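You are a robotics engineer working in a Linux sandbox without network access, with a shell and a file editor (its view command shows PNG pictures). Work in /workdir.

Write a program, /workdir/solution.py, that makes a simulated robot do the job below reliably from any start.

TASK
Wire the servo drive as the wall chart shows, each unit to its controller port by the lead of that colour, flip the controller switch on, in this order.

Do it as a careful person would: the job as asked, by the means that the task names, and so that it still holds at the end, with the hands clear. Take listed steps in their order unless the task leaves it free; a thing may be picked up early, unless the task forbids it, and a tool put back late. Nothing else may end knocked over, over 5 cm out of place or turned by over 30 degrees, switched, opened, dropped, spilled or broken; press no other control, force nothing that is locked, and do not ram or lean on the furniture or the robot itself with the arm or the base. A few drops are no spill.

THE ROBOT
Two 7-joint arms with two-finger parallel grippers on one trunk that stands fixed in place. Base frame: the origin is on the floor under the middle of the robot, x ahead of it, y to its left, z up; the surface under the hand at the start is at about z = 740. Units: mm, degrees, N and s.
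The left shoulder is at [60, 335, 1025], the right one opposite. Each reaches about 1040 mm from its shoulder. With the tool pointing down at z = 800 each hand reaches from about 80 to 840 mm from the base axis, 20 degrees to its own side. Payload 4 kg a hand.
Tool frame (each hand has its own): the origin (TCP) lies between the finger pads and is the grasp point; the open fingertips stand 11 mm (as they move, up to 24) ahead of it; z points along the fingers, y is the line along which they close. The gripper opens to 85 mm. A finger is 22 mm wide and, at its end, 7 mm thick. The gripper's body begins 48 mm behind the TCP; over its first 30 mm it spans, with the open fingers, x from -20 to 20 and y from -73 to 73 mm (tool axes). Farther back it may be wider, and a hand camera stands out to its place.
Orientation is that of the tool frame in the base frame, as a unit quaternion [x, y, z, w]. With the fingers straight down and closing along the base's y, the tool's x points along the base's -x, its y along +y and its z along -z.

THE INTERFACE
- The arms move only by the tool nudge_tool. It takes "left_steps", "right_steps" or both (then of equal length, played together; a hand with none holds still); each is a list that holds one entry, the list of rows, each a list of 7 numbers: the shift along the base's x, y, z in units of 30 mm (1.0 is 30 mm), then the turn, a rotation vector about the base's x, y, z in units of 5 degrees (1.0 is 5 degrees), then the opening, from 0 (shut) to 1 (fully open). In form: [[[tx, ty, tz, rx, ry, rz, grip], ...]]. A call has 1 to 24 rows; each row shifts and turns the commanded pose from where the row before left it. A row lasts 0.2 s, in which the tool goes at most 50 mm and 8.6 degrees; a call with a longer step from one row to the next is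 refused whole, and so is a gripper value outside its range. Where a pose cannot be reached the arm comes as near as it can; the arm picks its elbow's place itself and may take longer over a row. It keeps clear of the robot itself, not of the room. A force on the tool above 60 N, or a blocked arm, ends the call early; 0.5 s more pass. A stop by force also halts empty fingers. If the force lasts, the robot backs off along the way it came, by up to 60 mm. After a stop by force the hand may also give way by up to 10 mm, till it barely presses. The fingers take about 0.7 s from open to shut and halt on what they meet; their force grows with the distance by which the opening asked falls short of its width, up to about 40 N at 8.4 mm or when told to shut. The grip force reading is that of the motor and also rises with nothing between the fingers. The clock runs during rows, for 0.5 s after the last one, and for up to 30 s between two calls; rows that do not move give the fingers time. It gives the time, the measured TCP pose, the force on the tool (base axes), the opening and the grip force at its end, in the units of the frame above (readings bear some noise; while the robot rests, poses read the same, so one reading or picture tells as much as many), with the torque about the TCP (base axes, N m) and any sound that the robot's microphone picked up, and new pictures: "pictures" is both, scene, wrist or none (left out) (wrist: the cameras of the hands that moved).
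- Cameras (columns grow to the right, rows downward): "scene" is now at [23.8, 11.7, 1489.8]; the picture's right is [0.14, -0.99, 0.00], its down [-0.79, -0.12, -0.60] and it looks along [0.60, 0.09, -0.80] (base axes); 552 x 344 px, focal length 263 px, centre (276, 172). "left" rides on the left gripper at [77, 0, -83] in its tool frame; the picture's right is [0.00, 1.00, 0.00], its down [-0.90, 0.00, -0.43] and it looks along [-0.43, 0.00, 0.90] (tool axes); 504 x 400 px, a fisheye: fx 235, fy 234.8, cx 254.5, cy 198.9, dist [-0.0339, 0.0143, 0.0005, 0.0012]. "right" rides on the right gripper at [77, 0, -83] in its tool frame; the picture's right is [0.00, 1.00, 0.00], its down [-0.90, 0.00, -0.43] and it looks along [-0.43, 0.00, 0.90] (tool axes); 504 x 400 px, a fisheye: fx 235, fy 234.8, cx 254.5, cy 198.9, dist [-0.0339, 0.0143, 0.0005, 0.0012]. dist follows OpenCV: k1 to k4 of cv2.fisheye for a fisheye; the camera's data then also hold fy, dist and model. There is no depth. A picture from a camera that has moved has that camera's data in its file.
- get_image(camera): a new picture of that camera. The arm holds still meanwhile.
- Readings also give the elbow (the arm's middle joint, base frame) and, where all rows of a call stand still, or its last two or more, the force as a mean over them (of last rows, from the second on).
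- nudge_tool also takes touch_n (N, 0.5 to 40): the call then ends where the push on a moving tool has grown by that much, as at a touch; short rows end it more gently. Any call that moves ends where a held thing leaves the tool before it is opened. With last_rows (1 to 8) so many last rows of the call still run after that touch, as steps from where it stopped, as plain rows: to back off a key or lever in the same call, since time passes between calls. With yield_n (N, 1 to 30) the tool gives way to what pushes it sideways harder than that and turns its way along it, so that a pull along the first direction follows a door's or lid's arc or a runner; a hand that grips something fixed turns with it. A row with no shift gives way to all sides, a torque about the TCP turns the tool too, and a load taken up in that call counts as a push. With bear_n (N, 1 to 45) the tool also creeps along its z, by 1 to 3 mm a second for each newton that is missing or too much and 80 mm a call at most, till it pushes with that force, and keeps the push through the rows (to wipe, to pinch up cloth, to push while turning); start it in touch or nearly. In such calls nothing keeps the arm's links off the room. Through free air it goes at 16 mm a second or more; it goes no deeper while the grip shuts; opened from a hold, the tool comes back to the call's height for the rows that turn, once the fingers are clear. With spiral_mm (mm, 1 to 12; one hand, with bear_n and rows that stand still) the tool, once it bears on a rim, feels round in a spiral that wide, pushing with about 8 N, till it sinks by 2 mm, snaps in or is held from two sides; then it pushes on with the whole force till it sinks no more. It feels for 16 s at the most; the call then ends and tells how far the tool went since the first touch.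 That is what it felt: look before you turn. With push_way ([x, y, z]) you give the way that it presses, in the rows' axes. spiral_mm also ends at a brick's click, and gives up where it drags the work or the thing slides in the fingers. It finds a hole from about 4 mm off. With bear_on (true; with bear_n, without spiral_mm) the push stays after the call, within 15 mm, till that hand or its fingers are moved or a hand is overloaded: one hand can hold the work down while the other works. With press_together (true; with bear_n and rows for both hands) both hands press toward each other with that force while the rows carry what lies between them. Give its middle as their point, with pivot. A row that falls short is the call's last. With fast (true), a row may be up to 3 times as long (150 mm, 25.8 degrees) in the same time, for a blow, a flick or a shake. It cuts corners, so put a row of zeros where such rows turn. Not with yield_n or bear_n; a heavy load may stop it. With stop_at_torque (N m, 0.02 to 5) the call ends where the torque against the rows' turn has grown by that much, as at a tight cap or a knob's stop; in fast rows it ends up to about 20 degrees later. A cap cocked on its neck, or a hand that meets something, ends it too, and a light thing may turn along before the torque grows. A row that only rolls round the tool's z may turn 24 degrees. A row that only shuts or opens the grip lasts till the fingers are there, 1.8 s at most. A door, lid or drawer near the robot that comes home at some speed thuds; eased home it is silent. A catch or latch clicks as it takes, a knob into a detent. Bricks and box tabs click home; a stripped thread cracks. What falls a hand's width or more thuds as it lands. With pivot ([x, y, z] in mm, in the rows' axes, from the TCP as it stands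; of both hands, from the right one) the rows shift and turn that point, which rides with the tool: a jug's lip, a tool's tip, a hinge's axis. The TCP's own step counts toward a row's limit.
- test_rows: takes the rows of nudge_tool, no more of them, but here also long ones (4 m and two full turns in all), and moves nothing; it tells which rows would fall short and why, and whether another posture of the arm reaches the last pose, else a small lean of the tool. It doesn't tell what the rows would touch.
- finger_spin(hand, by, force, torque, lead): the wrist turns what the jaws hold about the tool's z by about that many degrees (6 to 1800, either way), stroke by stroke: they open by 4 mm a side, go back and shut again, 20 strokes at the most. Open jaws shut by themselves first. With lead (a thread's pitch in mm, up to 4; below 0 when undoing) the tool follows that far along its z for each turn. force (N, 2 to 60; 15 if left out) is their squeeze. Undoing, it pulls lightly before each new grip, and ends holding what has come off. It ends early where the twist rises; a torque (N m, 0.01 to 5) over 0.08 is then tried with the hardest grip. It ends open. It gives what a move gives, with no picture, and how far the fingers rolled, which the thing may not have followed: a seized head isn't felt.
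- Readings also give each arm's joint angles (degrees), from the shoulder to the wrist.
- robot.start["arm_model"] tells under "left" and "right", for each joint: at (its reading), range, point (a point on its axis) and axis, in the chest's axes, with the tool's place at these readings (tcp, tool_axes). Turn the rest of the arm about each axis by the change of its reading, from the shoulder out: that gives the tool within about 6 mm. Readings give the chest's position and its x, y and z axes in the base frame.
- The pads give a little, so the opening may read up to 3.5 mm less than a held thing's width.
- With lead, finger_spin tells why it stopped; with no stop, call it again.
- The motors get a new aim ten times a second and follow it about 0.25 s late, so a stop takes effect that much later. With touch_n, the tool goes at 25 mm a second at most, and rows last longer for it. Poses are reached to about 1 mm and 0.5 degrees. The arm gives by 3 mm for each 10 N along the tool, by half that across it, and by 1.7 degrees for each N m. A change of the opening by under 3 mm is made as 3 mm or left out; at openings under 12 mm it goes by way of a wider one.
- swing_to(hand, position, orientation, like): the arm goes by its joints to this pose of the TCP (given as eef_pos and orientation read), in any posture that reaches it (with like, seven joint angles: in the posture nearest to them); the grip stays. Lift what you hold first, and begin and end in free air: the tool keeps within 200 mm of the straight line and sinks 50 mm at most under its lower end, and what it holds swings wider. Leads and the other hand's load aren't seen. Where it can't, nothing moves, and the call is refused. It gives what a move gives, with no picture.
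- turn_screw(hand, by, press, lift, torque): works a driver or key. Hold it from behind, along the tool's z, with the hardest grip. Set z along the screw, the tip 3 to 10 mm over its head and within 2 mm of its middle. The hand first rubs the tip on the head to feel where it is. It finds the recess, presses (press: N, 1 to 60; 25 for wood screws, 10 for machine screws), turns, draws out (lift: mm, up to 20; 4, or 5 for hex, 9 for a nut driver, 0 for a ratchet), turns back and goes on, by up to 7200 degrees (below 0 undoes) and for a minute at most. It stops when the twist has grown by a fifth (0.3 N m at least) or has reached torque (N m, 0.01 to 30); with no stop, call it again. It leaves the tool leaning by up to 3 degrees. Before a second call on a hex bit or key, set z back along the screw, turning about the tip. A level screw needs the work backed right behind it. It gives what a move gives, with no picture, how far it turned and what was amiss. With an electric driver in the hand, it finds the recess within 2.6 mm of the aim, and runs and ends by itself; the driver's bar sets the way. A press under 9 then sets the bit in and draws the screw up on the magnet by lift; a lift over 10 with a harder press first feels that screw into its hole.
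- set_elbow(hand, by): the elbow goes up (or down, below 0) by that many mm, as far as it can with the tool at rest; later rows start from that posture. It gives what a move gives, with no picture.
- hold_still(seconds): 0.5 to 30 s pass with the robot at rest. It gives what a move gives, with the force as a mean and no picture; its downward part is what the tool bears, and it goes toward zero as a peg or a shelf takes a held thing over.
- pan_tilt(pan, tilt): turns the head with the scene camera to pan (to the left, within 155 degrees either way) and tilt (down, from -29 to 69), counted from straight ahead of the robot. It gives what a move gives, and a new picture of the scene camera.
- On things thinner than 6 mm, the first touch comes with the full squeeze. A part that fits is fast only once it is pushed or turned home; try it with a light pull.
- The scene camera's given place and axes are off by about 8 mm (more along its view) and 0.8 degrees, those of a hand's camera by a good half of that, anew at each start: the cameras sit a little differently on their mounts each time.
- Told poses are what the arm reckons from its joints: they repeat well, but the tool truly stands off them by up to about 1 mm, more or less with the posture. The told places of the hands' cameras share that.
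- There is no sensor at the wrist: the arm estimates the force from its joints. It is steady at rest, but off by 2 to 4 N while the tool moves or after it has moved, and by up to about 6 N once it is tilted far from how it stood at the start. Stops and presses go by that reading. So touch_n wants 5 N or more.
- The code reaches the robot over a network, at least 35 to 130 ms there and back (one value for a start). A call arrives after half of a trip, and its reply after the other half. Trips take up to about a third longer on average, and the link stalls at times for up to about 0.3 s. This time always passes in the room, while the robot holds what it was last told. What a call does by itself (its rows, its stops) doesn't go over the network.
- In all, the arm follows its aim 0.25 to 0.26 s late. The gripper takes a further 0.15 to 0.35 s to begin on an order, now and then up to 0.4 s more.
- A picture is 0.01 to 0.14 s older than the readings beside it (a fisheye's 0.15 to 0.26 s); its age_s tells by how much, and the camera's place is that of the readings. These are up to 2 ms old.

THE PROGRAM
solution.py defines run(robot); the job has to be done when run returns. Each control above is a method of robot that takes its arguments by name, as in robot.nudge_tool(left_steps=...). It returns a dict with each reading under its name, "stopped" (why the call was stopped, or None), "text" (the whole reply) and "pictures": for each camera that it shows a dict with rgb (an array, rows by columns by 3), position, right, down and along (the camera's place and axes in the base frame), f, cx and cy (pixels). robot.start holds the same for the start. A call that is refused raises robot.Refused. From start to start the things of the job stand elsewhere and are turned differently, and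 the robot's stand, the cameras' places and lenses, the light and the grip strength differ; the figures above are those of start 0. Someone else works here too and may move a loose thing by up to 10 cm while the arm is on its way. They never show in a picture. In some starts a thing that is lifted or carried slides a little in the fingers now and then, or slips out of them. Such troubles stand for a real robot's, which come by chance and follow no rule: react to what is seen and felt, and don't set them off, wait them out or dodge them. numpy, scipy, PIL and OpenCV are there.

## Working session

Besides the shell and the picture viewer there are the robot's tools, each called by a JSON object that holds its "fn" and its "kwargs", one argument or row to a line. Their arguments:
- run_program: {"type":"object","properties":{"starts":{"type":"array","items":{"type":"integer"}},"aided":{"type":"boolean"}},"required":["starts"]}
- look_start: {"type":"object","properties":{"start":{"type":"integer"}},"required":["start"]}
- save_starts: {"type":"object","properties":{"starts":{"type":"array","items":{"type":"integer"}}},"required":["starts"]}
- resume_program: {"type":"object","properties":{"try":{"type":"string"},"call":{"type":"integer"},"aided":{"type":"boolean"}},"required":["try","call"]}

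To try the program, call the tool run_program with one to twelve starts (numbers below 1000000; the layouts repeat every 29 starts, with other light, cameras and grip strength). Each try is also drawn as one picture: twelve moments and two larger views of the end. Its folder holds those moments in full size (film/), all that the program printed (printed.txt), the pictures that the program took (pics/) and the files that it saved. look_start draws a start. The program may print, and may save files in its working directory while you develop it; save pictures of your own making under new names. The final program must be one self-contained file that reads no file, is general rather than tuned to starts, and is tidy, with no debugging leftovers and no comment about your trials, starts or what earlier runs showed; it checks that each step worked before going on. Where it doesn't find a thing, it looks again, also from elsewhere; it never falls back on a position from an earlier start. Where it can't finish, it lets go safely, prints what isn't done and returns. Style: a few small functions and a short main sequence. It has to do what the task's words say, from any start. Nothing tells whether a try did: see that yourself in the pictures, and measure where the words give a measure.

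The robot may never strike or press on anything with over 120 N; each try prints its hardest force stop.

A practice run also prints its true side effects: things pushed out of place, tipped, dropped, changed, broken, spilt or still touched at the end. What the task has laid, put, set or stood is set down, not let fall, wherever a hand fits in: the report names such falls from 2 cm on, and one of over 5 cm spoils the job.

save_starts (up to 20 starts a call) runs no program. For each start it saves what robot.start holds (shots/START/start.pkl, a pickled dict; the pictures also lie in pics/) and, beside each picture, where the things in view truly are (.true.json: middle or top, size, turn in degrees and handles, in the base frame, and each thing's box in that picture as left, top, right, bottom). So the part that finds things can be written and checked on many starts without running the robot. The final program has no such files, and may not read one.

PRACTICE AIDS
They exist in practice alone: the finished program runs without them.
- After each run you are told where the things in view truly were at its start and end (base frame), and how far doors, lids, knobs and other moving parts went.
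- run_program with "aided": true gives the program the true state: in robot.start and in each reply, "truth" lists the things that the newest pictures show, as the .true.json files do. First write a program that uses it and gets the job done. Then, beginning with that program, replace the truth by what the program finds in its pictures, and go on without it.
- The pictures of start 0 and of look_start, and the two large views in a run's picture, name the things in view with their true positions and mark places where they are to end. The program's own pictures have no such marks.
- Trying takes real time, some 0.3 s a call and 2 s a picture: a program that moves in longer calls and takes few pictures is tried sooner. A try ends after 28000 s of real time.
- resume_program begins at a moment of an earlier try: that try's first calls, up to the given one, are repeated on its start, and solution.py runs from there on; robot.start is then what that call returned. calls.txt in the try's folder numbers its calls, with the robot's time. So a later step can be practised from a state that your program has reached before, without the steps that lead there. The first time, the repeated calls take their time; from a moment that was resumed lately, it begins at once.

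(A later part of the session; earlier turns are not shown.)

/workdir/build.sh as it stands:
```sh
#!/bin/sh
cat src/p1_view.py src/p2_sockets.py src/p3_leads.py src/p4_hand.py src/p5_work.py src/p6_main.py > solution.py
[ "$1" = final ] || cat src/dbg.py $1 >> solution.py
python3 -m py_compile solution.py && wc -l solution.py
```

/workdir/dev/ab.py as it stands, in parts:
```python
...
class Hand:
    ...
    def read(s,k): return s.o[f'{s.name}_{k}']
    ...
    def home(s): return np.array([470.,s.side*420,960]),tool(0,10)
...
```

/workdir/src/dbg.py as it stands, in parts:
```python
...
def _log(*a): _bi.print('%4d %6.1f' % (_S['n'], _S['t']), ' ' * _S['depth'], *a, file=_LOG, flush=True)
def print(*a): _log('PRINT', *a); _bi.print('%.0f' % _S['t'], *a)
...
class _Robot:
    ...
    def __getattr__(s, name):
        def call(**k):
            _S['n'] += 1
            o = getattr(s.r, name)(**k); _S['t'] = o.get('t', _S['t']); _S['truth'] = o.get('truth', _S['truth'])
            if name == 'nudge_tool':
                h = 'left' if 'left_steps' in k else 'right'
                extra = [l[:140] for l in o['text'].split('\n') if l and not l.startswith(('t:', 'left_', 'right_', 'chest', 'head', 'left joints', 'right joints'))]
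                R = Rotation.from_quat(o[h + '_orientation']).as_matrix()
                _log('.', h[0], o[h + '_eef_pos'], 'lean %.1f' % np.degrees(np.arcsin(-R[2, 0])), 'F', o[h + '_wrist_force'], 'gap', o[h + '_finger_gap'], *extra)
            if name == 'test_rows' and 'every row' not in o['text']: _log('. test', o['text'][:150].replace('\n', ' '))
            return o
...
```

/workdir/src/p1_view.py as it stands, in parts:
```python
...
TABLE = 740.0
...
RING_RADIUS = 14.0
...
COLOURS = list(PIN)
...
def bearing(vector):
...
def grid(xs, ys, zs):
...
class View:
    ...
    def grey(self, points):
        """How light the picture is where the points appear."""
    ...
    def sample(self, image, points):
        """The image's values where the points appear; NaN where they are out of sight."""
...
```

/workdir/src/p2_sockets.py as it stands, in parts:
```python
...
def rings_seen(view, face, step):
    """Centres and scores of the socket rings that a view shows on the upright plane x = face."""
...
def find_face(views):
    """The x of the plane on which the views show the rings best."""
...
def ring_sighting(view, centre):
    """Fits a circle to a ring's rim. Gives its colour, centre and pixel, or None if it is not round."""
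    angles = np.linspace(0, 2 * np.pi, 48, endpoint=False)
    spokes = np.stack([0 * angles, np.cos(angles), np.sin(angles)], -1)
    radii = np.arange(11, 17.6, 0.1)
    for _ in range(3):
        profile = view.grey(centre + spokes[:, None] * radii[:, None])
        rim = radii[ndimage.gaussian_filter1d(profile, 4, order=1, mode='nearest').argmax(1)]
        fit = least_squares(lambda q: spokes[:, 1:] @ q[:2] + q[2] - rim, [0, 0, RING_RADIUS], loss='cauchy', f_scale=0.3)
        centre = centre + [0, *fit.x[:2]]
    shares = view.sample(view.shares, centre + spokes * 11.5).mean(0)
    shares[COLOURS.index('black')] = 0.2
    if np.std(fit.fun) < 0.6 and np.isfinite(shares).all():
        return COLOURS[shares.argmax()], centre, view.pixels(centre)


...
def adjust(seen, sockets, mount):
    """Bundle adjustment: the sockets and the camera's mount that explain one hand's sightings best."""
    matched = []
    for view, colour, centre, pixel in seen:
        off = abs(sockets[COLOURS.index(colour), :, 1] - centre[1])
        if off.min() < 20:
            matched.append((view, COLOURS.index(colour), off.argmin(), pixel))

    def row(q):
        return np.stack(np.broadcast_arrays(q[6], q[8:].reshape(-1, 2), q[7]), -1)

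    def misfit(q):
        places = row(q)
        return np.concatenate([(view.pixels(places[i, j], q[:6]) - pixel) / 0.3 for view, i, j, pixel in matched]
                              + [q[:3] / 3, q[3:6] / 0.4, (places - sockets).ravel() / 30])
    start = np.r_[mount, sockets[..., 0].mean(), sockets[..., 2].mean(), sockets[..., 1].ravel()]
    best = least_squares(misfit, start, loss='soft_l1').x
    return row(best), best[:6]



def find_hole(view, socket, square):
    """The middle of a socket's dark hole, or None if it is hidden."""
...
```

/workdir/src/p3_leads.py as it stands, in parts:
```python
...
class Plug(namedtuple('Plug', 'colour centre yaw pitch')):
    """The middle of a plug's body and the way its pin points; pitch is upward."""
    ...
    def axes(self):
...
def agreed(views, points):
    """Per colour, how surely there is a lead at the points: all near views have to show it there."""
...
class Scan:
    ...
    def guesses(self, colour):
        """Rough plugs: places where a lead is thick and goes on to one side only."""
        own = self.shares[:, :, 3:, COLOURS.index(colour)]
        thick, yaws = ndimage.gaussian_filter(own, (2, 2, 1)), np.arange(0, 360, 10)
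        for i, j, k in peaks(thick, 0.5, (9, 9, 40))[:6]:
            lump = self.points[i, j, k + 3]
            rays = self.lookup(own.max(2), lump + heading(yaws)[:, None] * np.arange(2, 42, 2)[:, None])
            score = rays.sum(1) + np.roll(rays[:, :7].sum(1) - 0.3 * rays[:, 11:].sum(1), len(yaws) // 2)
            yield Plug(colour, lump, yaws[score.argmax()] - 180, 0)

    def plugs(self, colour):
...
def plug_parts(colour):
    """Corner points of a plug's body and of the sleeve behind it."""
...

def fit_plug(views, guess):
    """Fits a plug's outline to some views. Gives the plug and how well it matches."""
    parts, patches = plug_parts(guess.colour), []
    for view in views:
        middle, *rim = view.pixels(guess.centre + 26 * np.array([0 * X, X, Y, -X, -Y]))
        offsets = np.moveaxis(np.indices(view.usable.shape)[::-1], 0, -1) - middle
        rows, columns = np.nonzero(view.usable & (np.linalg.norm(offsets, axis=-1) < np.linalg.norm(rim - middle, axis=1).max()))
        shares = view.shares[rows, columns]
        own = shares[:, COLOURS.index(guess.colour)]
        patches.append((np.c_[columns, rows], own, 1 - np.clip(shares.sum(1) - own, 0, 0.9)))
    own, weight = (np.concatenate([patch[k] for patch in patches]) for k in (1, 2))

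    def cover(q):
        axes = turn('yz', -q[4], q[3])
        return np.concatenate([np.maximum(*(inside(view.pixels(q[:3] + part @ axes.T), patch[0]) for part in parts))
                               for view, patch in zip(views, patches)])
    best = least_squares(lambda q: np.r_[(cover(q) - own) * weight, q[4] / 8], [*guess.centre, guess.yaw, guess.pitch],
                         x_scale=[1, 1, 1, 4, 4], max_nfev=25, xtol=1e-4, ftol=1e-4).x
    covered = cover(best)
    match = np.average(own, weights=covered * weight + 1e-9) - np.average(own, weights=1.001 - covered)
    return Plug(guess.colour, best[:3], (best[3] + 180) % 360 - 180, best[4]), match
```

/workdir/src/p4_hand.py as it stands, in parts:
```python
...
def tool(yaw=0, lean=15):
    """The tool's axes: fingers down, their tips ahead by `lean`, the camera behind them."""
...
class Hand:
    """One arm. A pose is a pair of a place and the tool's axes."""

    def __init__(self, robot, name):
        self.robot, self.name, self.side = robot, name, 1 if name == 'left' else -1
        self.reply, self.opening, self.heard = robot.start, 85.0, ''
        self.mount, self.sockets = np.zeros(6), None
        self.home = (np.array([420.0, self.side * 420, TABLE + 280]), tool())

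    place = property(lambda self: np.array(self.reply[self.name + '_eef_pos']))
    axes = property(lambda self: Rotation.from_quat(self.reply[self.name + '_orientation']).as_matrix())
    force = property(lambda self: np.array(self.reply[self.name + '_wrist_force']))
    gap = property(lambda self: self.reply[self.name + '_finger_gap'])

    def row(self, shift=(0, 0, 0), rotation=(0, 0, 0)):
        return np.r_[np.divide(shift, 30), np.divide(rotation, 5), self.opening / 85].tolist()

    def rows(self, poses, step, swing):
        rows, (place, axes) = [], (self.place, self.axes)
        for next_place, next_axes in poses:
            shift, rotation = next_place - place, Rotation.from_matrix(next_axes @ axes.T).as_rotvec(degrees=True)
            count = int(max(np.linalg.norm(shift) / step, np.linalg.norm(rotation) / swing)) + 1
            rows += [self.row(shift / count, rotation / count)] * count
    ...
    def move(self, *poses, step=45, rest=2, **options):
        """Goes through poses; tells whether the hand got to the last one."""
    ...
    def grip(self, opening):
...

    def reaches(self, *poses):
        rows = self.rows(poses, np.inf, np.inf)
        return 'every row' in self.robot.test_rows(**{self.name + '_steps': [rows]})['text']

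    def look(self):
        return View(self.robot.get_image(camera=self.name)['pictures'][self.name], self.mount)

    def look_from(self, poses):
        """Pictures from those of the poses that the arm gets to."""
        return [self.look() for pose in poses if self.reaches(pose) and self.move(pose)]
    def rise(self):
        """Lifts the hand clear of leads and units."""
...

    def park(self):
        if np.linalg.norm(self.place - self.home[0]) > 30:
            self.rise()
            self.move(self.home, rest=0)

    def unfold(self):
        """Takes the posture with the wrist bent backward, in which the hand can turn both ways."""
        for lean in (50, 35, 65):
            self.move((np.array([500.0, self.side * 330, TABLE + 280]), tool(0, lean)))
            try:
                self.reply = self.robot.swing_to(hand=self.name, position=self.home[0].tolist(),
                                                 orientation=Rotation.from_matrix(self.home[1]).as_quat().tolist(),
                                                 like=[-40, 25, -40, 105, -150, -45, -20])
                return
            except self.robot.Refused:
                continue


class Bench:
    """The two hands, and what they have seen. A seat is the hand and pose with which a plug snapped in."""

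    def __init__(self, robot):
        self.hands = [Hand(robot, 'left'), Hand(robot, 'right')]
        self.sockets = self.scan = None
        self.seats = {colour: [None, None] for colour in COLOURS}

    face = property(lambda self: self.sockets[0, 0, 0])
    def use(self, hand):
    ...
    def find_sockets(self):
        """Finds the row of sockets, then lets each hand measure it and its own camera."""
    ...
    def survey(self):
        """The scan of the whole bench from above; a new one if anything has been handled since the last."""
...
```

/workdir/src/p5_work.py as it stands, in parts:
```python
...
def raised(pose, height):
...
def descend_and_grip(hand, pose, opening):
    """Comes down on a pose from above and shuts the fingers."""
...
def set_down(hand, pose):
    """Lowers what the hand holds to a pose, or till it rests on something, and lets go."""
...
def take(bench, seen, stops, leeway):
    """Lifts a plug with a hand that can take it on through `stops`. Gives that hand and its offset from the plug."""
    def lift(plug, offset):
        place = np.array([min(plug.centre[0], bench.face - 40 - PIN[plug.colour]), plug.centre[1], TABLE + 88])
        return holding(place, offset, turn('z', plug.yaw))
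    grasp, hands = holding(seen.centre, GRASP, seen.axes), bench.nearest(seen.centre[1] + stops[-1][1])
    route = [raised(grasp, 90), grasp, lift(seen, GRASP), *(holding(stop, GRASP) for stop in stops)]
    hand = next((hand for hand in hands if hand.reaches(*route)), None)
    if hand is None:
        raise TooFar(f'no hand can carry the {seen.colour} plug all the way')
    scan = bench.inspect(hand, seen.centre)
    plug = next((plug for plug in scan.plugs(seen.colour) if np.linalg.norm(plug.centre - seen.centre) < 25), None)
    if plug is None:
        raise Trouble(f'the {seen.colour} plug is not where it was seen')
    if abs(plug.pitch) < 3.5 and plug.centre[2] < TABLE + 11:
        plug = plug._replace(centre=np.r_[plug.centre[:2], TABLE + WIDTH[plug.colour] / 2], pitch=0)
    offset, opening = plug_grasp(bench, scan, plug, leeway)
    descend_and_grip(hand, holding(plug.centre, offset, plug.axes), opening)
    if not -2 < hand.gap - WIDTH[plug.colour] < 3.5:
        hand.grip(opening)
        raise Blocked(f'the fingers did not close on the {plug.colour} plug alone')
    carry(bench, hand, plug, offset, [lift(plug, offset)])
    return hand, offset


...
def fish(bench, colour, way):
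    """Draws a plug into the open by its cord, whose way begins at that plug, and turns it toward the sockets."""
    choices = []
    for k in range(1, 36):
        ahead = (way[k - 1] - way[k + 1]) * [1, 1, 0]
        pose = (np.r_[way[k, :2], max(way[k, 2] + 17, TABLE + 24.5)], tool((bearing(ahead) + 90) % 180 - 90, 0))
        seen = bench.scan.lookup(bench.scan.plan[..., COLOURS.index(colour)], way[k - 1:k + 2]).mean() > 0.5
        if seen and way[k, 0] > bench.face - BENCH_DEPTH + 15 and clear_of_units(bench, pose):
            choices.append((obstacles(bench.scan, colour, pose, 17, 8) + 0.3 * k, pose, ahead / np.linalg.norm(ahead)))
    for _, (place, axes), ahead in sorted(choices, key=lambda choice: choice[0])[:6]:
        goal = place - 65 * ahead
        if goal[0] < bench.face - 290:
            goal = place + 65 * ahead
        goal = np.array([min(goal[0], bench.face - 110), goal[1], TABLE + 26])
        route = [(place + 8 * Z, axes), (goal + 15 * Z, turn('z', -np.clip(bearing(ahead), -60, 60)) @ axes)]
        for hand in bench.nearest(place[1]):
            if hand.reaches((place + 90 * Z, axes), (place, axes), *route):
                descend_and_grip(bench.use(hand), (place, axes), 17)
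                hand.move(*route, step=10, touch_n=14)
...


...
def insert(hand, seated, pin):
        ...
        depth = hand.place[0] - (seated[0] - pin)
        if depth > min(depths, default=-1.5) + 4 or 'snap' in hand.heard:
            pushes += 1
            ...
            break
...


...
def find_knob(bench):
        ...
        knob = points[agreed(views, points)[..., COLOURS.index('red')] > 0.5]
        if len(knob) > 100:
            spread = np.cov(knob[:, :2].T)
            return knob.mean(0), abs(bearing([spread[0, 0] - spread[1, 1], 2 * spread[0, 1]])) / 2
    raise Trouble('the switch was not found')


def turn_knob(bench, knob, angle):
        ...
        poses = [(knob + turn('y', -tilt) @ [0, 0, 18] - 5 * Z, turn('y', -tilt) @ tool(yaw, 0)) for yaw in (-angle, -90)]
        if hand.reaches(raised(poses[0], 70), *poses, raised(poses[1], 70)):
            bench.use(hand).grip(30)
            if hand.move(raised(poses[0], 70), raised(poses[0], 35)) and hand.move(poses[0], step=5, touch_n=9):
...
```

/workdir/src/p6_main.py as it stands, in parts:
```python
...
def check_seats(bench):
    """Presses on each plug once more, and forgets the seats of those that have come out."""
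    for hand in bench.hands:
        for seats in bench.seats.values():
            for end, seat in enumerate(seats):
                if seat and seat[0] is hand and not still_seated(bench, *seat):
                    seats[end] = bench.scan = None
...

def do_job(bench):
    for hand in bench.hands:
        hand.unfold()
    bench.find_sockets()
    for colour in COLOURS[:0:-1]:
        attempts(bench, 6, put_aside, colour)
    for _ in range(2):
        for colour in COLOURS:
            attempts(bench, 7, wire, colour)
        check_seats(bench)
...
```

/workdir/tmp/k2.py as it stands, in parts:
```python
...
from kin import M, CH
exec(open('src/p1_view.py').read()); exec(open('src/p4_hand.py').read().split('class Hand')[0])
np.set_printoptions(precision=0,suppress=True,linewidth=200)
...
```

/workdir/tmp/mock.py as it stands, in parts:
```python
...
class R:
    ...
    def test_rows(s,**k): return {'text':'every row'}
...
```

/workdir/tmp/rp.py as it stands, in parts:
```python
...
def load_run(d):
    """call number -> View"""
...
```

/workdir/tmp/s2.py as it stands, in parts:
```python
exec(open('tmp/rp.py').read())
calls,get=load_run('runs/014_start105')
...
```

```bash
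cd /workdir && cat > tmp/ring_t.py <<'E'
exec(open('tmp/rp.py').read())
def ring_stats(view, centre):
    angles = np.linspace(0, 2 * np.pi, 48, endpoint=False)
    spokes = np.stack([0 * angles, np.cos(angles), np.sin(angles)], -1)
    radii = np.arange(11, 17.6, 0.1)
    for _ in range(3):
        profile = view.grey(centre + spokes[:, None] * radii[:, None])
        rim = radii[ndimage.gaussian_filter1d(profile, 4, order=1, mode='nearest').argmax(1)]
        fit = least_squares(lambda q: spokes[:, 1:] @ q[:2] + q[2] - rim, [0, 0, RING_RADIUS], loss='cauchy', f_scale=0.3)
        centre = centre + [0, *fit.x[:2]]
    shares = view.sample(view.shares, centre + spokes * 11.5).mean(0)
    shares[COLOURS.index('black')] = 0.2
    return COLOURS[shares.argmax()][:3] if np.isfinite(shares).all() else 'nan', centre, np.std(fit.fun), np.percentile(abs(fit.fun),70), fit.x[2]
for r in sys.argv[1:]:
    calls,get=load_run('runs/'+r); V=[get(c) for c in calls[:4]]
    for v in V: v.mount=np.zeros(6)
    face=find_face(V); print(r,face)
    for v in V:
        print('  ',' | '.join('%s %.0f %.2f %.2f'%(c,p[1],s,q) for c,p,s,q,rr in sorted((ring_stats(v,c) for c,_ in rings_seen(v,face,1)),key=lambda a:a[1][1])))
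E
python3 tmp/ring_t.py 014_start102 014_start105 014_start100 014_start104
```

```text
014_start102 686.0
   blu -61 0.82 0.81 | red 43 0.47 0.41 | gre 83 0.68 0.68 | blu 122 0.50 0.48 | yel 162 0.69 0.63 | bla 201 0.49 0.49 | bla 320 0.48 0.38 | yel 453 0.83 0.80
   red -248 0.77 0.63 | gre -166 0.62 0.68 | blu -62 0.32 0.32 | red 41 0.48 0.48 | gre 81 0.49 0.51 | blu 120 0.40 0.36 | yel 160 0.52 0.50 | bla 199 0.48 0.45 | bla 317 0.38 0.39
   red -256 0.43 0.43 | gre -176 0.74 0.72 | blu -74 0.45 0.53
   red -252 0.38 0.40 | gre -172 0.58 0.52 | blu -69 0.34 0.33 | red 34 0.42 0.45 | gre 73 0.43 0.46 | blu 112 0.38 0.43 | bla 189 0.70 0.70
014_start105 590.0
   red -16 0.74 0.79 | gre 25 0.61 0.51 | blu 66 0.48 0.37 | yel 106 0.57 0.47 | bla 147 0.40 0.39 | bla 269 0.31 0.31 | yel 406 0.89 0.62
   gre -226 0.83 0.77 | blu -119 0.45 0.47 | red -12 0.42 0.36 | gre 29 0.53 0.52 | blu 69 0.35 0.33 | yel 110 0.50 0.49 | bla 151 0.34 0.35 | bla 273 0.41 0.36
   red -308 0.36 0.38 | gre -227 0.35 0.35 | blu -125 0.45 0.47 | red -24 0.60 0.55 | gre 15 0.72 0.76 | blu 53 0.73 0.56
   red -304 0.53 0.49 | gre -224 0.40 0.25 | blu -120 0.35 0.39 | red -18 0.52 0.51 | gre 21 0.46 0.39 | blu 60 0.47 0.53 | yel 99 0.51 0.59 | bla 138 0.63 0.57 | bla 253 0.88 0.99
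014_start100 632.0
   bla 37 0.58 0.59 | bla 161 0.45 0.55 | yel 298 0.44 0.47
   red -121 0.67 0.60 | gre -80 0.45 0.47 | blu -39 0.34 0.36 | yel 2 0.68 0.48 | bla 42 0.47 0.38 | bla 164 0.58 0.40 | yel 301 0.55 0.49
   red -402 0.44 0.48 | gre -320 0.41 0.48 | blu -216 0.47 0.43 | red -111 0.50 0.49 | gre -72 0.62 0.63 | blu -32 0.65 0.63 | yel 8 0.65 0.68 | bla 48 0.72 0.69
   red -402 0.71 0.72 | gre -320 0.48 0.47 | blu -215 0.46 0.54 | red -111 0.65 0.49 | gre -71 0.65 0.51 | blu -31 0.56 0.57 | yel 9 0.58 0.58 | bla 49 0.51 0.58 | bla 168 0.78 0.86
014_start104 626.0
   red -60 0.72 0.83 | gre -21 0.84 0.91 | blu 20 0.64 0.79 | yel 59 0.59 0.64 | bla 99 0.44 0.47 | bla 219 0.41 0.35 | yel 352 0.41 0.37
   gre -270 0.86 0.87 | blu -165 0.49 0.50 | red -61 0.37 0.36 | gre -21 0.35 0.39 | blu 19 0.32 0.31 | yel 59 0.44 0.40 | bla 98 0.38 0.44 | bla 217 0.33 0.31 | yel 350 0.57 0.49
   red -356 0.42 0.46 | gre -275 0.40 0.41 | blu -173 0.50 0.35 | red -70 0.52 0.49 | gre -32 0.46 0.50 | blu 8 0.55 0.58 | bla 85 0.71 0.67
   red -353 0.50 0.48 | gre -272 0.47 0.42 | blu -169 0.32 0.34 | red -65 0.39 0.42 | gre -26 0.39 0.47 | blu 13 0.40 0.36 | yel 52 0.61 0.52 | bla 91 0.50 0.45 | bla 208 0.71 0.77
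```

```bash
cd /workdir && cp -r src src_v2 && python3 - <<'E'
import re
def sub(f,a,b,n=1):
    s=open(f).read(); assert s.count(a)>=1,(f,a); assert n==0 or s.count(a)==n,(f,a,s.count(a)); open(f,'w').write(s.replace(a,b))
# rings
sub('src/p2_sockets.py',"if np.std(fit.fun) < 0.6 and np.isfinite(shares).all():","if np.std(fit.fun) < 0.35 + 0.002 * np.linalg.norm(centre - view.origin) and np.isfinite(shares).all():")
sub('src/p2_sockets.py',"[q[:3] / 3, q[3:6] / 0.4,","[q[:3] / [3, 3, 6], q[3:6] / 0.4,")
sub('src/p2_sockets.py',"    return row(best), best[:6]\n\n\n\n","    return row(best), best[:6]\n\n\n")
# both directions
sub('src/p3_leads.py',"""            yield Plug(colour, lump, yaws[score.argmax()] - 180, 0)
""","""            yaw = yaws[score.argmax()] - 180
            yield Plug(colour, lump, yaw, 0)
            if abs(yaw) > 60:
                yield Plug(colour, lump, yaw + 180, 0)
""")
sub('src/p3_leads.py',"""def fit_plug(views, guess):
    \"\"\"Fits a plug's outline to some views. Gives the plug and how well it matches.\"\"\"
    parts, patches = plug_parts(guess.colour), []
""","""def fit_plug(views, guess, parts=None):
    \"\"\"Fits the outline of a plug, or of other convex parts, to some views. Gives its pose and how well it matches.\"\"\"
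    parts, patches = parts or plug_parts(guess.colour), []
""")
# posture
sub('src/p4_hand.py',"""    \"\"\"One arm. A pose is a pair of a place and the tool's axes.\"\"\"
""","""    \"\"\"One arm. A pose is a pair of a place and the tool's axes.\"\"\"

    POSTURE = [-66, 37, -84, 101, -138, -69, -27]
""")
sub('src/p4_hand.py',"self.home = (np.array([420.0, self.side * 420, TABLE + 280]), tool())","self.home = (np.array([480.0, self.side * 420, TABLE + 260]), tool(0, 10))")
sub('src/p4_hand.py',"""    def reaches(self, *poses):
        rows = self.rows(poses, np.inf, np.inf)
        return 'every row' in self.robot.test_rows(**{self.name + '_steps': [rows]})['text']
""","""    def reaches(self, *poses):
        \"\"\"Whether the arm can go through some poses, if need be by way of its parking place.\"\"\"
        for _ in range(2):
            if 'every row' in self.robot.test_rows(**{self.name + '_steps': [self.rows(poses, np.inf, np.inf)]})['text']:
                return True
            if not self.park():
                break
        return False
""")
s=open('src/p4_hand.py').read()
a=s.index("    def park(self):"); b=s.index("class Bench:")
s=s[:a]+'''    def park(self):
        """Takes the hand out of the way and the arm into its working posture. Tells whether it had to move."""
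        away = np.linalg.norm(self.place - self.home[0]) > 30
        if away:
            self.rise()
            self.move(self.home, rest=0)
            if self.twisted:
                self.unfold()
        return away

    def unfold(self):
        """Takes the posture with the elbow out and the wrist bent backward, in which the hand can turn both ways."""
        for lean in (None, 50, 35, 65):
            if lean:
                self.move((np.array([500.0, self.side * 330, TABLE + 280]), tool(0, lean)))
            try:
                self.reply = self.robot.swing_to(hand=self.name, position=self.home[0].tolist(), like=self.POSTURE,
                                                 orientation=Rotation.from_matrix(self.home[1]).as_quat().tolist())
            except self.robot.Refused:
                continue
            if not self.twisted:
                return


'''+s[b:]
s=s.replace("""    gap = property(lambda self: self.reply[self.name + '_finger_gap'])
""","""    gap = property(lambda self: self.reply[self.name + '_finger_gap'])
    twisted = property(lambda self: np.abs(np.subtract(self.reply[self.name + '_joint angles'], self.POSTURE)).max() > 25)
""")
open('src/p4_hand.py','w').write(s)
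sub('src/p5_work.py',"hand = next((hand for hand in hands if hand.reaches(*route)), None)","hand = next((hand for hand in hands if bench.use(hand).reaches(*route)), None)")
sub('src/p5_work.py',"""            if hand.reaches((place + 90 * Z, axes), (place, axes), *route):
                descend_and_grip(bench.use(hand), (place, axes), 17)""","""            if bench.use(hand).reaches((place + 90 * Z, axes), (place, axes), *route):
                descend_and_grip(hand, (place, axes), 17)""")
sub('src/p5_work.py',"""        if hand.reaches(raised(poses[0], 70), *poses, raised(poses[1], 70)):
            bench.use(hand).grip(30)""","""        if bench.use(hand).reaches(raised(poses[0], 70), *poses, raised(poses[1], 70)):
            hand.grip(30)""")
sub('src/p5_work.py',"if depth > min(depths, default=-1.5) + 4 or","if depth > min(depths, default=0) + 2.5 or")
sub('src/p5_work.py',"""        if len(knob) > 100:
            spread = np.cov(knob[:, :2].T)
            return knob.mean(0), abs(bearing([spread[0, 0] - spread[1, 1], 2 * spread[0, 1]])) / 2
""","""        if len(knob) > 100:
            bar = [grid([-17, 17], [-6, 6], [-16, 0]).reshape(-1, 3)]
            fits = [fit_plug(views, Plug('red', knob.mean(0), yaw, 0), bar) for yaw in (0, -45, -90)]
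            best = max(fits, key=lambda fit: fit[1])[0]
            return best.centre, abs((best.yaw + 90) % 180 - 90)
""")
sub('src/dbg.py',"""            if name == 'test_rows'""","""            if name == 'swing_to': _log('SWING', k['hand'], np.array(o[k['hand'] + '_joint angles']), o['stopped'])
            if name == 'test_rows'""")
sub('src/dbg.py',"'gap', o[h + '_finger_gap'], *extra)","'gap', o[h + '_finger_gap'], 'q', ','.join('%.0f' % q for q in o[h + '_joint angles']), *extra)")
sub('src/dbg.py',"""            o = getattr(s.r, name)(**k); _S""","""            try: o = getattr(s.r, name)(**k)
            except s.Refused as e: _log('REFUSED', name, str(e)[:200]); raise
            _S""")
E
python3 - <<'E'
exec(open('/workdir/tmp/rp.py').read().replace("'src/","'/workdir/src/").replace("'tmp'","'/workdir/tmp'"))
for r,n in (('014_start101',5),('014_start102',2)):
  calls,get=load_run('/workdir/runs/'+r)
  for k in range(n,0,-1):
    V=[get(c) for c in calls[len(calls)-4*k:][:4]]
    if max(v.origin[2] for v in V)<950: continue
    y=np.mean([v.origin[1] for v in V])+25*(1 if V[0].origin[1]<V[-1].origin[1] else -1)
    points = grid(682 + np.arange(2, 70.0), y + np.arange(-70, 70.0), TABLE + 116)
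    knob = points[agreed(V, points)[..., COLOURS.index('red')] > 0.5]
    if len(knob)<100: continue
    bar = [grid([-17, 17], [-6, 6], [-16, 0]).reshape(-1, 3)]
    print(r,knob.mean(0),[(f[0].centre,round(f[0].yaw),round(f[0].pitch),round(f[1],2)) for f in [fit_plug(V, Plug('red', knob.mean(0), yaw, 0), bar) for yaw in (0, -45, -90)]])
E
```

```text
Traceback (most recent call last):
  File "<stdin>", line 12, in <module>
  File "<string>", line 349, in fit_plug
  File "<string>", line 349, in <lambda>
  File "<string>", line 347, in cover
TypeError: maximum() takes from 2 to 3 positional arguments but 1 were given
```

```bash
cd /workdir && sed -i 's/np.maximum(\*(inside(view.pixels(q\[:3\] + part @ axes.T), patch\[0\]) for part in parts))/np.max([inside(view.pixels(q[:3] + part @ axes.T), patch[0]) for part in parts], 0)/' src/p3_leads.py && python3 - <<'E'
exec(open('tmp/rp.py').read())
for r,n in (('014_start101',4),('014_start102',2)):
  calls,get=load_run('/workdir/runs/'+r)
  for k in range(n,0,-1):
    V=[get(c) for c in calls[len(calls)-4*k:][:4]]
    if max(v.origin[2] for v in V)<950: continue
    y=np.mean([v.origin[1] for v in V])+25*(1 if V[0].origin[1]<V[-1].origin[1] else -1)
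    points = grid(682 + np.arange(2, 70.0), y + np.arange(-70, 70.0), TABLE + 116)
    knob = points[agreed(V, points)[..., COLOURS.index('red')] > 0.5]
    if len(knob)<100: continue
    bar = [grid([-17, 17], [-6, 6], [-16, 0]).reshape(-1, 3)]
    print(r,knob.mean(0),[(f[0].centre,round(f[0].yaw),round(f[0].pitch),round(f[1],2)) for f in [fit_plug(V, Plug('red', knob.mean(0), yaw, 0), bar) for yaw in (0, -45, -90)]])
E
W=200 ./lg 014_start102 1400 | tail -5; grep -n -i "switch" runs/014_start101/printed.txt | head; ls shots | head -3; python3 - <<'E'
import json,glob
for s in (14,15):
  for f in glob.glob(f'/workdir/shots/{s}/pics/*scene*.true.json')+glob.glob(f'/workdir/shots/{s}/*scene*.true.json'):
    d=json.load(open(f)); print([t for t in (d if isinstance(d,list) else d.get('things',d)) if 'switch' in str(t)])
E
```

```text
014_start101 [711.3 -88.5 856. ] [(array([714.5, -88.4, 860.2]), 1, 1, np.float64(0.89)), (array([714.5, -88.4, 860.2]), 1, 1, np.float64(0.89)), (array([717.2, -94.4, 850.9]), -44, -35, np.float64(0.71))]
014_start101 [712.2 -87.9 856. ] [(array([715.4, -85.1, 862.2]), 19, -28, np.float64(0.78)), (array([715.4, -88.7, 859.7]), -88, -3, np.float64(0.89)), (array([715.3, -88.5, 859.8]), -89, -2, np.float64(0.89))]
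014_start101 [712.4 -87.9 856. ] [(array([715.3, -84.9, 862.9]), 21, -30, np.float64(0.79)), (array([715.3, -88.1, 859.9]), -92, 0, np.float64(0.89)), (array([715.3, -88.1, 859.9]), -92, 1, np.float64(0.89))]
014_start101 [712.6 -88.  856. ] [(array([716. , -85. , 862.6]), 18, -30, np.float64(0.79)), (array([715.7, -88.8, 859.8]), -86, -4, np.float64(0.89)), (array([715.6, -88.2, 859.9]), -91, 0, np.float64(0.89))]
014_start102 [709.5  59.6 856. ] [(array([713.1,  59.2, 860.1]), 0, 0, np.float64(0.88)), (array([713.1,  59.2, 860.1]), 0, 0, np.float64(0.88)), (array([715. ,  54.1, 850.6]), -63, -26, np.float64(0.64))]
014_start102 [709.7  60.2 856. ] [(array([713.6,  61.9, 861.9]), 3, -30, np.float64(0.78)), (array([713.7,  57.8, 859.4]), -81, -9, np.float64(0.87)), (array([713.7,  57.9, 859.4]), -82, -8, np.float64(0.87))]
1140 1444.3 < still_seated (right ([ 656.2 -251.4 806.5] yaw-0)) True
1153 1453.6 < find_knob () ([709.5 59.6 856. ] 1.2)
1153 1453.6 > turn_knob ([709.5 59.6 856. ] 1.2)
1161 1468.5 < turn_knob True
1173 1476.5 < find_knob () ([710. 60. 856.] 77.6)
2:1318 Not done: the switch did not turn. Leads not wired: none. The switch is not on.
0
1
10
[{'name': 'controller switch', 'centre': [715.0, -90.0, 848.0], 'handles': [[715.0, -90.0, 853.0]], 'moves': 'turns', 'axis': [0.0, 0.0, -1.0], 'pivot': [715.0, -90.0, 838.0], 'now': 0.0, 'shut_open': [0.0, 90.0], 'box': [285, 121, 294, 131]}]
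[{'name': 'controller switch', 'centre': [715.0, 60.0, 848.0], 'handles': [[715.0, 60.0, 853.0]], 'moves': 'turns', 'axis': [0.0, 0.0, -1.0], 'pivot': [715.0, 60.0, 838.0], 'now': 0.0, 'shut_open': [0.0, 90.0], 'box': [293, 126, 302, 136]}]
```

```bash
cd /workdir && python3 - <<'E'
def sub(f,a,b,n=1):
    s=open(f).read(); assert s.count(a)==n,(f,a,s.count(a)); open(f,'w').write(s.replace(a,b))
sub('src/p5_work.py',"return best.centre, abs((best.yaw + 90) % 180 - 90)","return np.r_[best.centre[:2], knob[0, 2]], abs((best.yaw + 90) % 180 - 90)")
sub('src/p5_work.py',"[-16, 0]).reshape","[-18, 2]).reshape")
sub('src/p6_main.py',"""    for hand in bench.hands:
        hand.grip(30)
        hand.park()""","""    for hand in bench.hands:
        if hand.opening == 0:
            set_down(hand, (np.r_[hand.place[:2], TABLE + 28], hand.axes))
        hand.park()""")
open('tmp/x_unf.py','w').write('''
def do_job(bench):
    for hand in bench.hands:
        hand.unfold()
    bench.find_sockets()
    bench.survey()
    for hand in bench.hands:
        hand.park()
''')
E
./build.sh tmp/x_unf.py
```

```text
980 solution.py
```

{"fn": "run_program", "kwargs": {
  "starts": [100,102,105]
}}

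```text
start 100: the program ran to its end; ended at 120 s after 95 calls; force stops 0; side effects: none; picture: runs/017_start100/film.png
truly, at the start (base frame, mm): black lead middle [439.0, -193.0, 743.0]; black plug middle [573.0, -146.0, 748.0], turned -92.0 degrees; black plug middle [570.0, -256.0, 748.0], turned -100.0 degrees; yellow lead middle [387.0, 306.0, 743.0]; yellow plug middle [526.0, 344.0, 748.0], turned -97.0 degrees; yellow plug middle [512.0, 235.0, 748.0], turned -97.0 degrees; blue lead middle [401.0, 173.0, 743.0]; blue plug middle [535.0, 187.0, 747.0], turned -107.0 degrees; blue plug middle [503.0, 82.0, 747.0], turned -106.0 degrees; green lead middle [447.0, -202.0, 744.0]; green plug middle [589.0, -183.0, 747.0], turned -97.0 degrees; green plug middle [539.0, -288.0, 747.0], turned -106.0 degrees; red lead middle [448.0, 67.0, 744.0]; red plug middle [574.0, 111.0, 747.0], turned -95.0 degrees; red plug middle [565.0, 2.0, 747.0], turned -95.0 degrees; controller switch middle [665.0, -90.0, 848.0], turned to 0.0 degrees (shut 0.0, open 90.0)
truly, at the end (base frame, mm): black lead middle [439.0, -193.0, 743.0]; black plug middle [573.0, -146.0, 748.0], turned -92.0 degrees; black plug middle [570.0, -256.0, 748.0], turned -100.0 degrees; yellow lead middle [387.0, 306.0, 743.0]; yellow plug middle [526.0, 344.0, 748.0], turned -97.0 degrees; yellow plug middle [512.0, 235.0, 748.0], turned -97.0 degrees; blue lead middle [401.0, 173.0, 743.0]; blue plug middle [535.0, 187.0, 747.0], turned -107.0 degrees; blue plug middle [503.0, 82.0, 747.0], turned -106.0 degrees; green lead middle [447.0, -202.0, 744.0]; green plug middle [589.0, -183.0, 747.0], turned -97.0 degrees; green plug middle [539.0, -288.0, 747.0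], turned -106.0 degrees; red lead middle [448.0, 67.0, 744.0]; red plug middle [574.0, 111.0, 747.0], turned -95.0 degrees; red plug middle [565.0, 2.0, 747.0], turned -95.0 degrees; controller switch middle [665.0, -90.0, 848.0], turned to 0.0 degrees (shut 0.0, open 90.0)
truly, parts that move: controller switch turns from 0 (shut) to 90 (open) degrees: 0 at the start, 0 to 0 on the way, 0 at the end

start 102: the program ran to its end; ended at 111 s after 95 calls; force stops 0; side effects: none; picture: runs/017_start102/film.png
truly, at the start (base frame, mm): black lead middle [406.0, 91.0, 744.0]; black plug middle [544.0, 127.0, 748.0], turned -98.0 degrees; black plug middle [529.0, 18.0, 748.0], turned -98.0 degrees; yellow lead middle [490.0, 518.0, 743.0]; yellow plug middle [632.0, 541.0, 748.0], turned -104.0 degrees; yellow plug middle [606.0, 434.0, 748.0], turned -104.0 degrees; blue lead middle [444.0, 250.0, 743.0]; blue plug middle [547.0, 339.0, 747.0], turned -73.0 degrees; blue plug middle [579.0, 234.0, 747.0], turned -73.0 degrees; green lead middle [499.0, -252.0, 743.0]; green plug middle [585.0, -150.0, 747.0], turned -65.0 degrees; green plug middle [633.0, -249.0, 747.0], turned -65.0 degrees; red lead middle [504.0, 126.0, 743.0]; red plug middle [633.0, 164.0, 747.0], turned -98.0 degrees; red plug middle [618.0, 55.0, 747.0], turned -98.0 degrees; controller switch middle [715.0, 60.0, 848.0], turned to 0.0 degrees (shut 0.0, open 90.0)
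truly, at the end (base frame, mm): black lead middle [406.0, 91.0, 744.0]; black plug middle [544.0, 127.0, 748.0], turned -98.0 degrees; black plug middle [529.0, 18.0, 748.0], turned -98.0 degrees; yellow lead middle [490.0, 518.0, 743.0]; yellow plug middle [632.0, 541.0, 748.0], turned -104.0 degrees; yellow plug middle [606.0, 434.0, 748.0], turned -104.0 degrees; blue lead middle [444.0, 250.0, 743.0]; blue plug middle [547.0, 339.0, 747.0], turned -73.0 degrees; blue plug middle [579.0, 234.0, 747.0], turned -73.0 degrees; green lead middle [499.0, -252.0, 743.0]; green plug middle [585.0, -150.0, 747.0], turned -65.0 degrees; green plug middle [633.0, -249.0, 747.0], turned -65.0 degrees; red lead middle [504.0, 126.0, 743.0]; red plug middle [633.0, 164.0, 747.0], turned -98.0 degrees; red plug middle [618.0, 55.0, 747.0], turned -98.0 degrees; controller switch middle [715.0, 60.0, 848.0], turned to 0.0 degrees (shut 0.0, open 90.0)
truly, parts that move: controller switch turns from 0 (shut) to 90 (open) degrees: 0 at the start, 0 to 0 on the way, 0 at the end

start 105: the program ran to its end; ended at 116 s after 96 calls; force stops 0; side effects: none; picture: runs/017_start105/film.png
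truly, at the start (base frame, mm): black lead middle [358.0, -104.0, 744.0]; black plug middle [493.0, -49.0, 748.0], turned -88.0 degrees; black plug middle [487.0, -156.0, 748.0], turned -86.0 degrees; yellow lead middle [356.0, 343.0, 743.0]; yellow plug middle [443.0, 442.0, 748.0], turned -54.0 degrees; yellow plug middle [507.0, 353.0, 748.0], turned -54.0 degrees; blue lead middle [320.0, 231.0, 743.0]; blue plug middle [438.0, 298.0, 747.0], turned -84.0 degrees; blue plug middle [449.0, 188.0, 747.0], turned -84.0 degrees; green lead middle [344.0, -286.0, 743.0]; green plug middle [463.0, -225.0, 747.0], turned -87.0 degrees; green plug middle [468.0, -335.0, 747.0], turned -87.0 degrees; red lead middle [366.0, -91.0, 744.0]; red plug middle [466.0, 1.0, 747.0], turned -71.0 degrees; red plug middle [499.0, -105.0, 747.0], turned -76.0 degrees; controller switch middle [615.0, 10.0, 848.0], turned to 0.0 degrees (shut 0.0, open 90.0)
truly, at the end (base frame, mm): black lead middle [358.0, -104.0, 744.0]; black plug middle [493.0, -49.0, 748.0], turned -88.0 degrees; black plug middle [487.0, -156.0, 748.0], turned -86.0 degrees; yellow lead middle [356.0, 343.0, 743.0]; yellow plug middle [443.0, 442.0, 748.0], turned -54.0 degrees; yellow plug middle [507.0, 353.0, 748.0], turned -54.0 degrees; blue lead middle [320.0, 231.0, 743.0]; blue plug middle [438.0, 298.0, 747.0], turned -84.0 degrees; blue plug middle [449.0, 188.0, 747.0], turned -84.0 degrees; green lead middle [344.0, -286.0, 743.0]; green plug middle [463.0, -225.0, 747.0], turned -87.0 degrees; green plug middle [468.0, -335.0, 747.0], turned -87.0 degrees; red lead middle [366.0, -91.0, 744.0]; red plug middle [466.0, 1.0, 747.0], turned -71.0 degrees; red plug middle [499.0, -105.0,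 747.0], turned -76.0 degrees; controller switch middle [615.0, 10.0, 848.0], turned to 0.0 degrees (shut 0.0, open 90.0)
truly, parts that move: controller switch turns from 0 (shut) to 90 (open) degrees: 0 at the start, 0 to 0 on the way, 0 at the end
```

```bash
cd /workdir && head -42 runs/017_start100/log.txt | sed 's/  */ /g; s/F \[[^]]*\]//' | cut -c1-200; for s in 102 105; do grep 'SWING\|REFUS\|test\|reach\|SURVEY' runs/017_start$s/log.txt | sed 's/  */ /g' | cut -c1-220; done
```

```text
 1 12.7 SWING left [ -65.4 35.7 -82.7 100.5 -139. -68.4 -26. ] None
 2 26.9 SWING right [ -65.4 35.7 -82.5 100.4 -139.4 -68.4 -25.7] None
 4 28.7 . l [440.1, 299.6, 1000.1] lean 25.2  gap 85.3 q -77,18,-99,123,-140,-42,-45
 7 31.1 . l [439.8, 100.8, 999.6] lean 25.0  gap 85.3 q -11,23,-71,110,-128,-58,-83
 9 34.2 . l [480.5, 418.5, 1000.1] lean 9.8  gap 85.3 q -66,40,-88,100,-135,-72,-31
 11 35.9 . r [440.2, -300.2, 1000.7] lean 25.3  gap 85.3 q -76,19,-99,123,-139,-42,-46
 14 38.3 . r [439.9, -100.5, 999.4] lean 25.2  gap 85.3 q -10,22,-68,110,-129,-57,-82
 17 45.0 . r [566.8, -408.9, 850.6] lean 14.6  gap 85.3 q -55,59,-74,99,-119,-57,-0
 20 47.5 . r [551.6, -393.6, 843.4] lean 12.8  gap 85.3 q -66,67,-75,100,-136,-46,-19
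 23 49.9 . r [566.7, -316.0, 850.4] lean 15.2  gap 85.3 q -12,37,-30,103,-135,-42,-80
 26 52.3 . r [552.3, -329.9, 841.7] lean 13.2  gap 85.3 q 3,41,-25,107,-114,-55,-68
 29 54.7 . r [556.2, -84.1, 850.2] lean 14.8  gap 85.3 q 13,44,-33,91,-134,-52,-87
 32 56.9 . r [552.8, -143.7, 842.0] lean 12.9  gap 85.3 q -31,52,-58,111,-132,-19,-53
 35 59.8 . r [556.9, -144.1, 849.1] lean 14.3  gap 85.3 q -1,42,-45,105,-113,-47,-45
 37 64.4 . r [479.7, -419.9, 999.7] lean 10.3  gap 85.3 q -62,26,-67,101,-153,-60,-13
 39 67.6 . l [566.1, 187.1, 847.3] lean 15.4  gap 85.3 q -7,48,-52,96,-119,-61,-103
 42 70.0 . l [551.9, 198.1, 839.3] lean 12.9  gap 85.3 q 7,54,-47,93,-110,-79,-77
 45 72.5 . l [566.1, 277.4, 847.3] lean 14.9  gap 85.3 q -40,61,-77,103,-111,-58,-23
 48 74.9 . l [552.0, 263.4, 838.8] lean 12.8  gap 85.3 q -53,68,-78,109,-118,-39,-49
 51 77.5 . l [556.7, -18.9, 850.9] lean 15.0  gap 85.3 q 22,52,-41,76,-128,-64,-94
 54 79.7 . l [552.3, 40.0, 843.1] lean 13.5  gap 85.3 q -15,51,-54,107,-117,-19,-78
 57 82.5 . l [557.5, 40.1, 849.4] lean 14.4  gap 85.3 q 10,50,-50,93,-112,-58,-50
 58 82.5 MOUNT left [6.054, 1.852, 4.583, -0.164, 0.1, -0.637] SOCKETS [633.2 784.2] [-320.8 -70.4 -403.2 -111. -215.7 -30.4 49.7 170. 9.4 304.5]
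 58 82.5 MOUNT right [-1.802, -2.175, 1.487, 0.053, 0.052, -0.362] SOCKETS [630. 785.1] [-321.3 -73.1 -403. -112.9 -217.2 -33.4 46.4 165.6 6.4 298.8]
 59 86.7 . l [557.6, 40.1, 849.5] lean 14.5  gap 29.5 q 10,50,-50,93,-112,-58,-50
 61 89.0 . l [556.2, 72.2, 916.6] lean -0.0  gap 29.5 q 2,51,-55,72,-139,-77,-55
 64 91.2 . l [387.6, 159.5, 916.7] lean 0.1  gap 29.5 q -17,32,-65,111,-145,-60,-63
 67 93.4 . l [557.2, 245.9, 917.0] lean -0.2  gap 29.5 q -22,47,-59,84,-139,-73,-42
 70 95.6 . l [386.5, 332.5, 917.3] lean 0.2  gap 29.5 q -53,30,-73,118,-145,-58,-38
 73 97.8 . l [557.3, 420.1, 916.9] lean -0.1  gap 29.5 q -43,48,-62,84,-137,-74,-24
 75 99.2 . l [479.7, 419.9, 1000.0] lean 10.0  gap 29.5 q -64,31,-76,101,-145,-64,-21
 76 101.0 . r [479.9, -420.0, 999.8] lean 10.2  gap 30.2 q -62,26,-67,101,-153,-60,-13
 78 104.1 . r [387.3, -13.7, 916.4] lean 0.0  gap 30.2 q 12,38,-52,95,-148,-64,-73
 81 106.3 . r [557.0, -101.8, 917.2] lean 0.0  gap 30.2 q 0,47,-49,75,-144,-73,-50
 84 108.5 . r [386.6, -187.9, 917.3] lean -0.1  gap 30.2 q -20,28,-60,113,-151,-56,-54
 87 110.7 . r [556.4, -274.4, 916.9] lean 0.1  gap 30.2 q -23,43,-52,86,-145,-69,-35
 90 112.9 . r [387.0, -361.3, 916.9] lean -0.1  gap 30.2 q -54,26,-64,117,-151,-54,-26
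 93 115.1 . r [557.3, -447.2, 916.5] lean -0.1  gap 30.2 q -42,45,-54,83,-142,-71,-16
 94 115.1 SURVEY 58 94 green -93,-197,6/-16 -42,-92,5/-7 | red -65,93,4/-5 -55,204,5/-5 | blue -129,175,4/-16 -96,281,6/-17 | black -70,-163,4/-9 -67,-54,4/-2 | yellow -127,329,6/-7 -114,438,6/-7
 95 120.0 . r [480.0, -420.4, 999.7] lean 10.3  gap 30.2 q -62,26,-68,101,-152,-61,-14
 1 11.9 SWING left [ -65.6 35.5 -82.6 100.6 -139.3 -68.1 -25.7] None
 2 22.7 SWING right [ -65.8 35.4 -82.6 100.7 -139.4 -67.8 -25.7] None
 94 105.5 SURVEY 58 94 green -49,-310,7/26 -96,-210,7/26 | red -63,-4,8/-8 -48,105,8/-7 | blue -104,174,8/17 -136,279,7/17 | black -161,-40,4/-8 -147,69,6/-7 | yellow -85,377,7/-13 -59,484,8/-13
 1 11.4 SWING left [ -65.7 35.2 -82.2 100.7 -139.7 -67.6 -25.3] None
 2 26.4 SWING right [ -65.8 35.7 -83. 100.7 -139. -68. -26.4] None
 79 97.6 SWING left [ -65.7 35.5 -82.6 100.6 -139.3 -68.1 -26.1] None
 95 111.1 SURVEY 58 95 green -114,-346,6/2 -120,-236,6/2 | red -84,-116,7/14 -117,-10,7/19 | blue -138,178,7/6 -149,288,8/6 | black -105,-168,6/4 -99,-60,6/2 | yellow -87,337,8/36 -151,427,8/36
```

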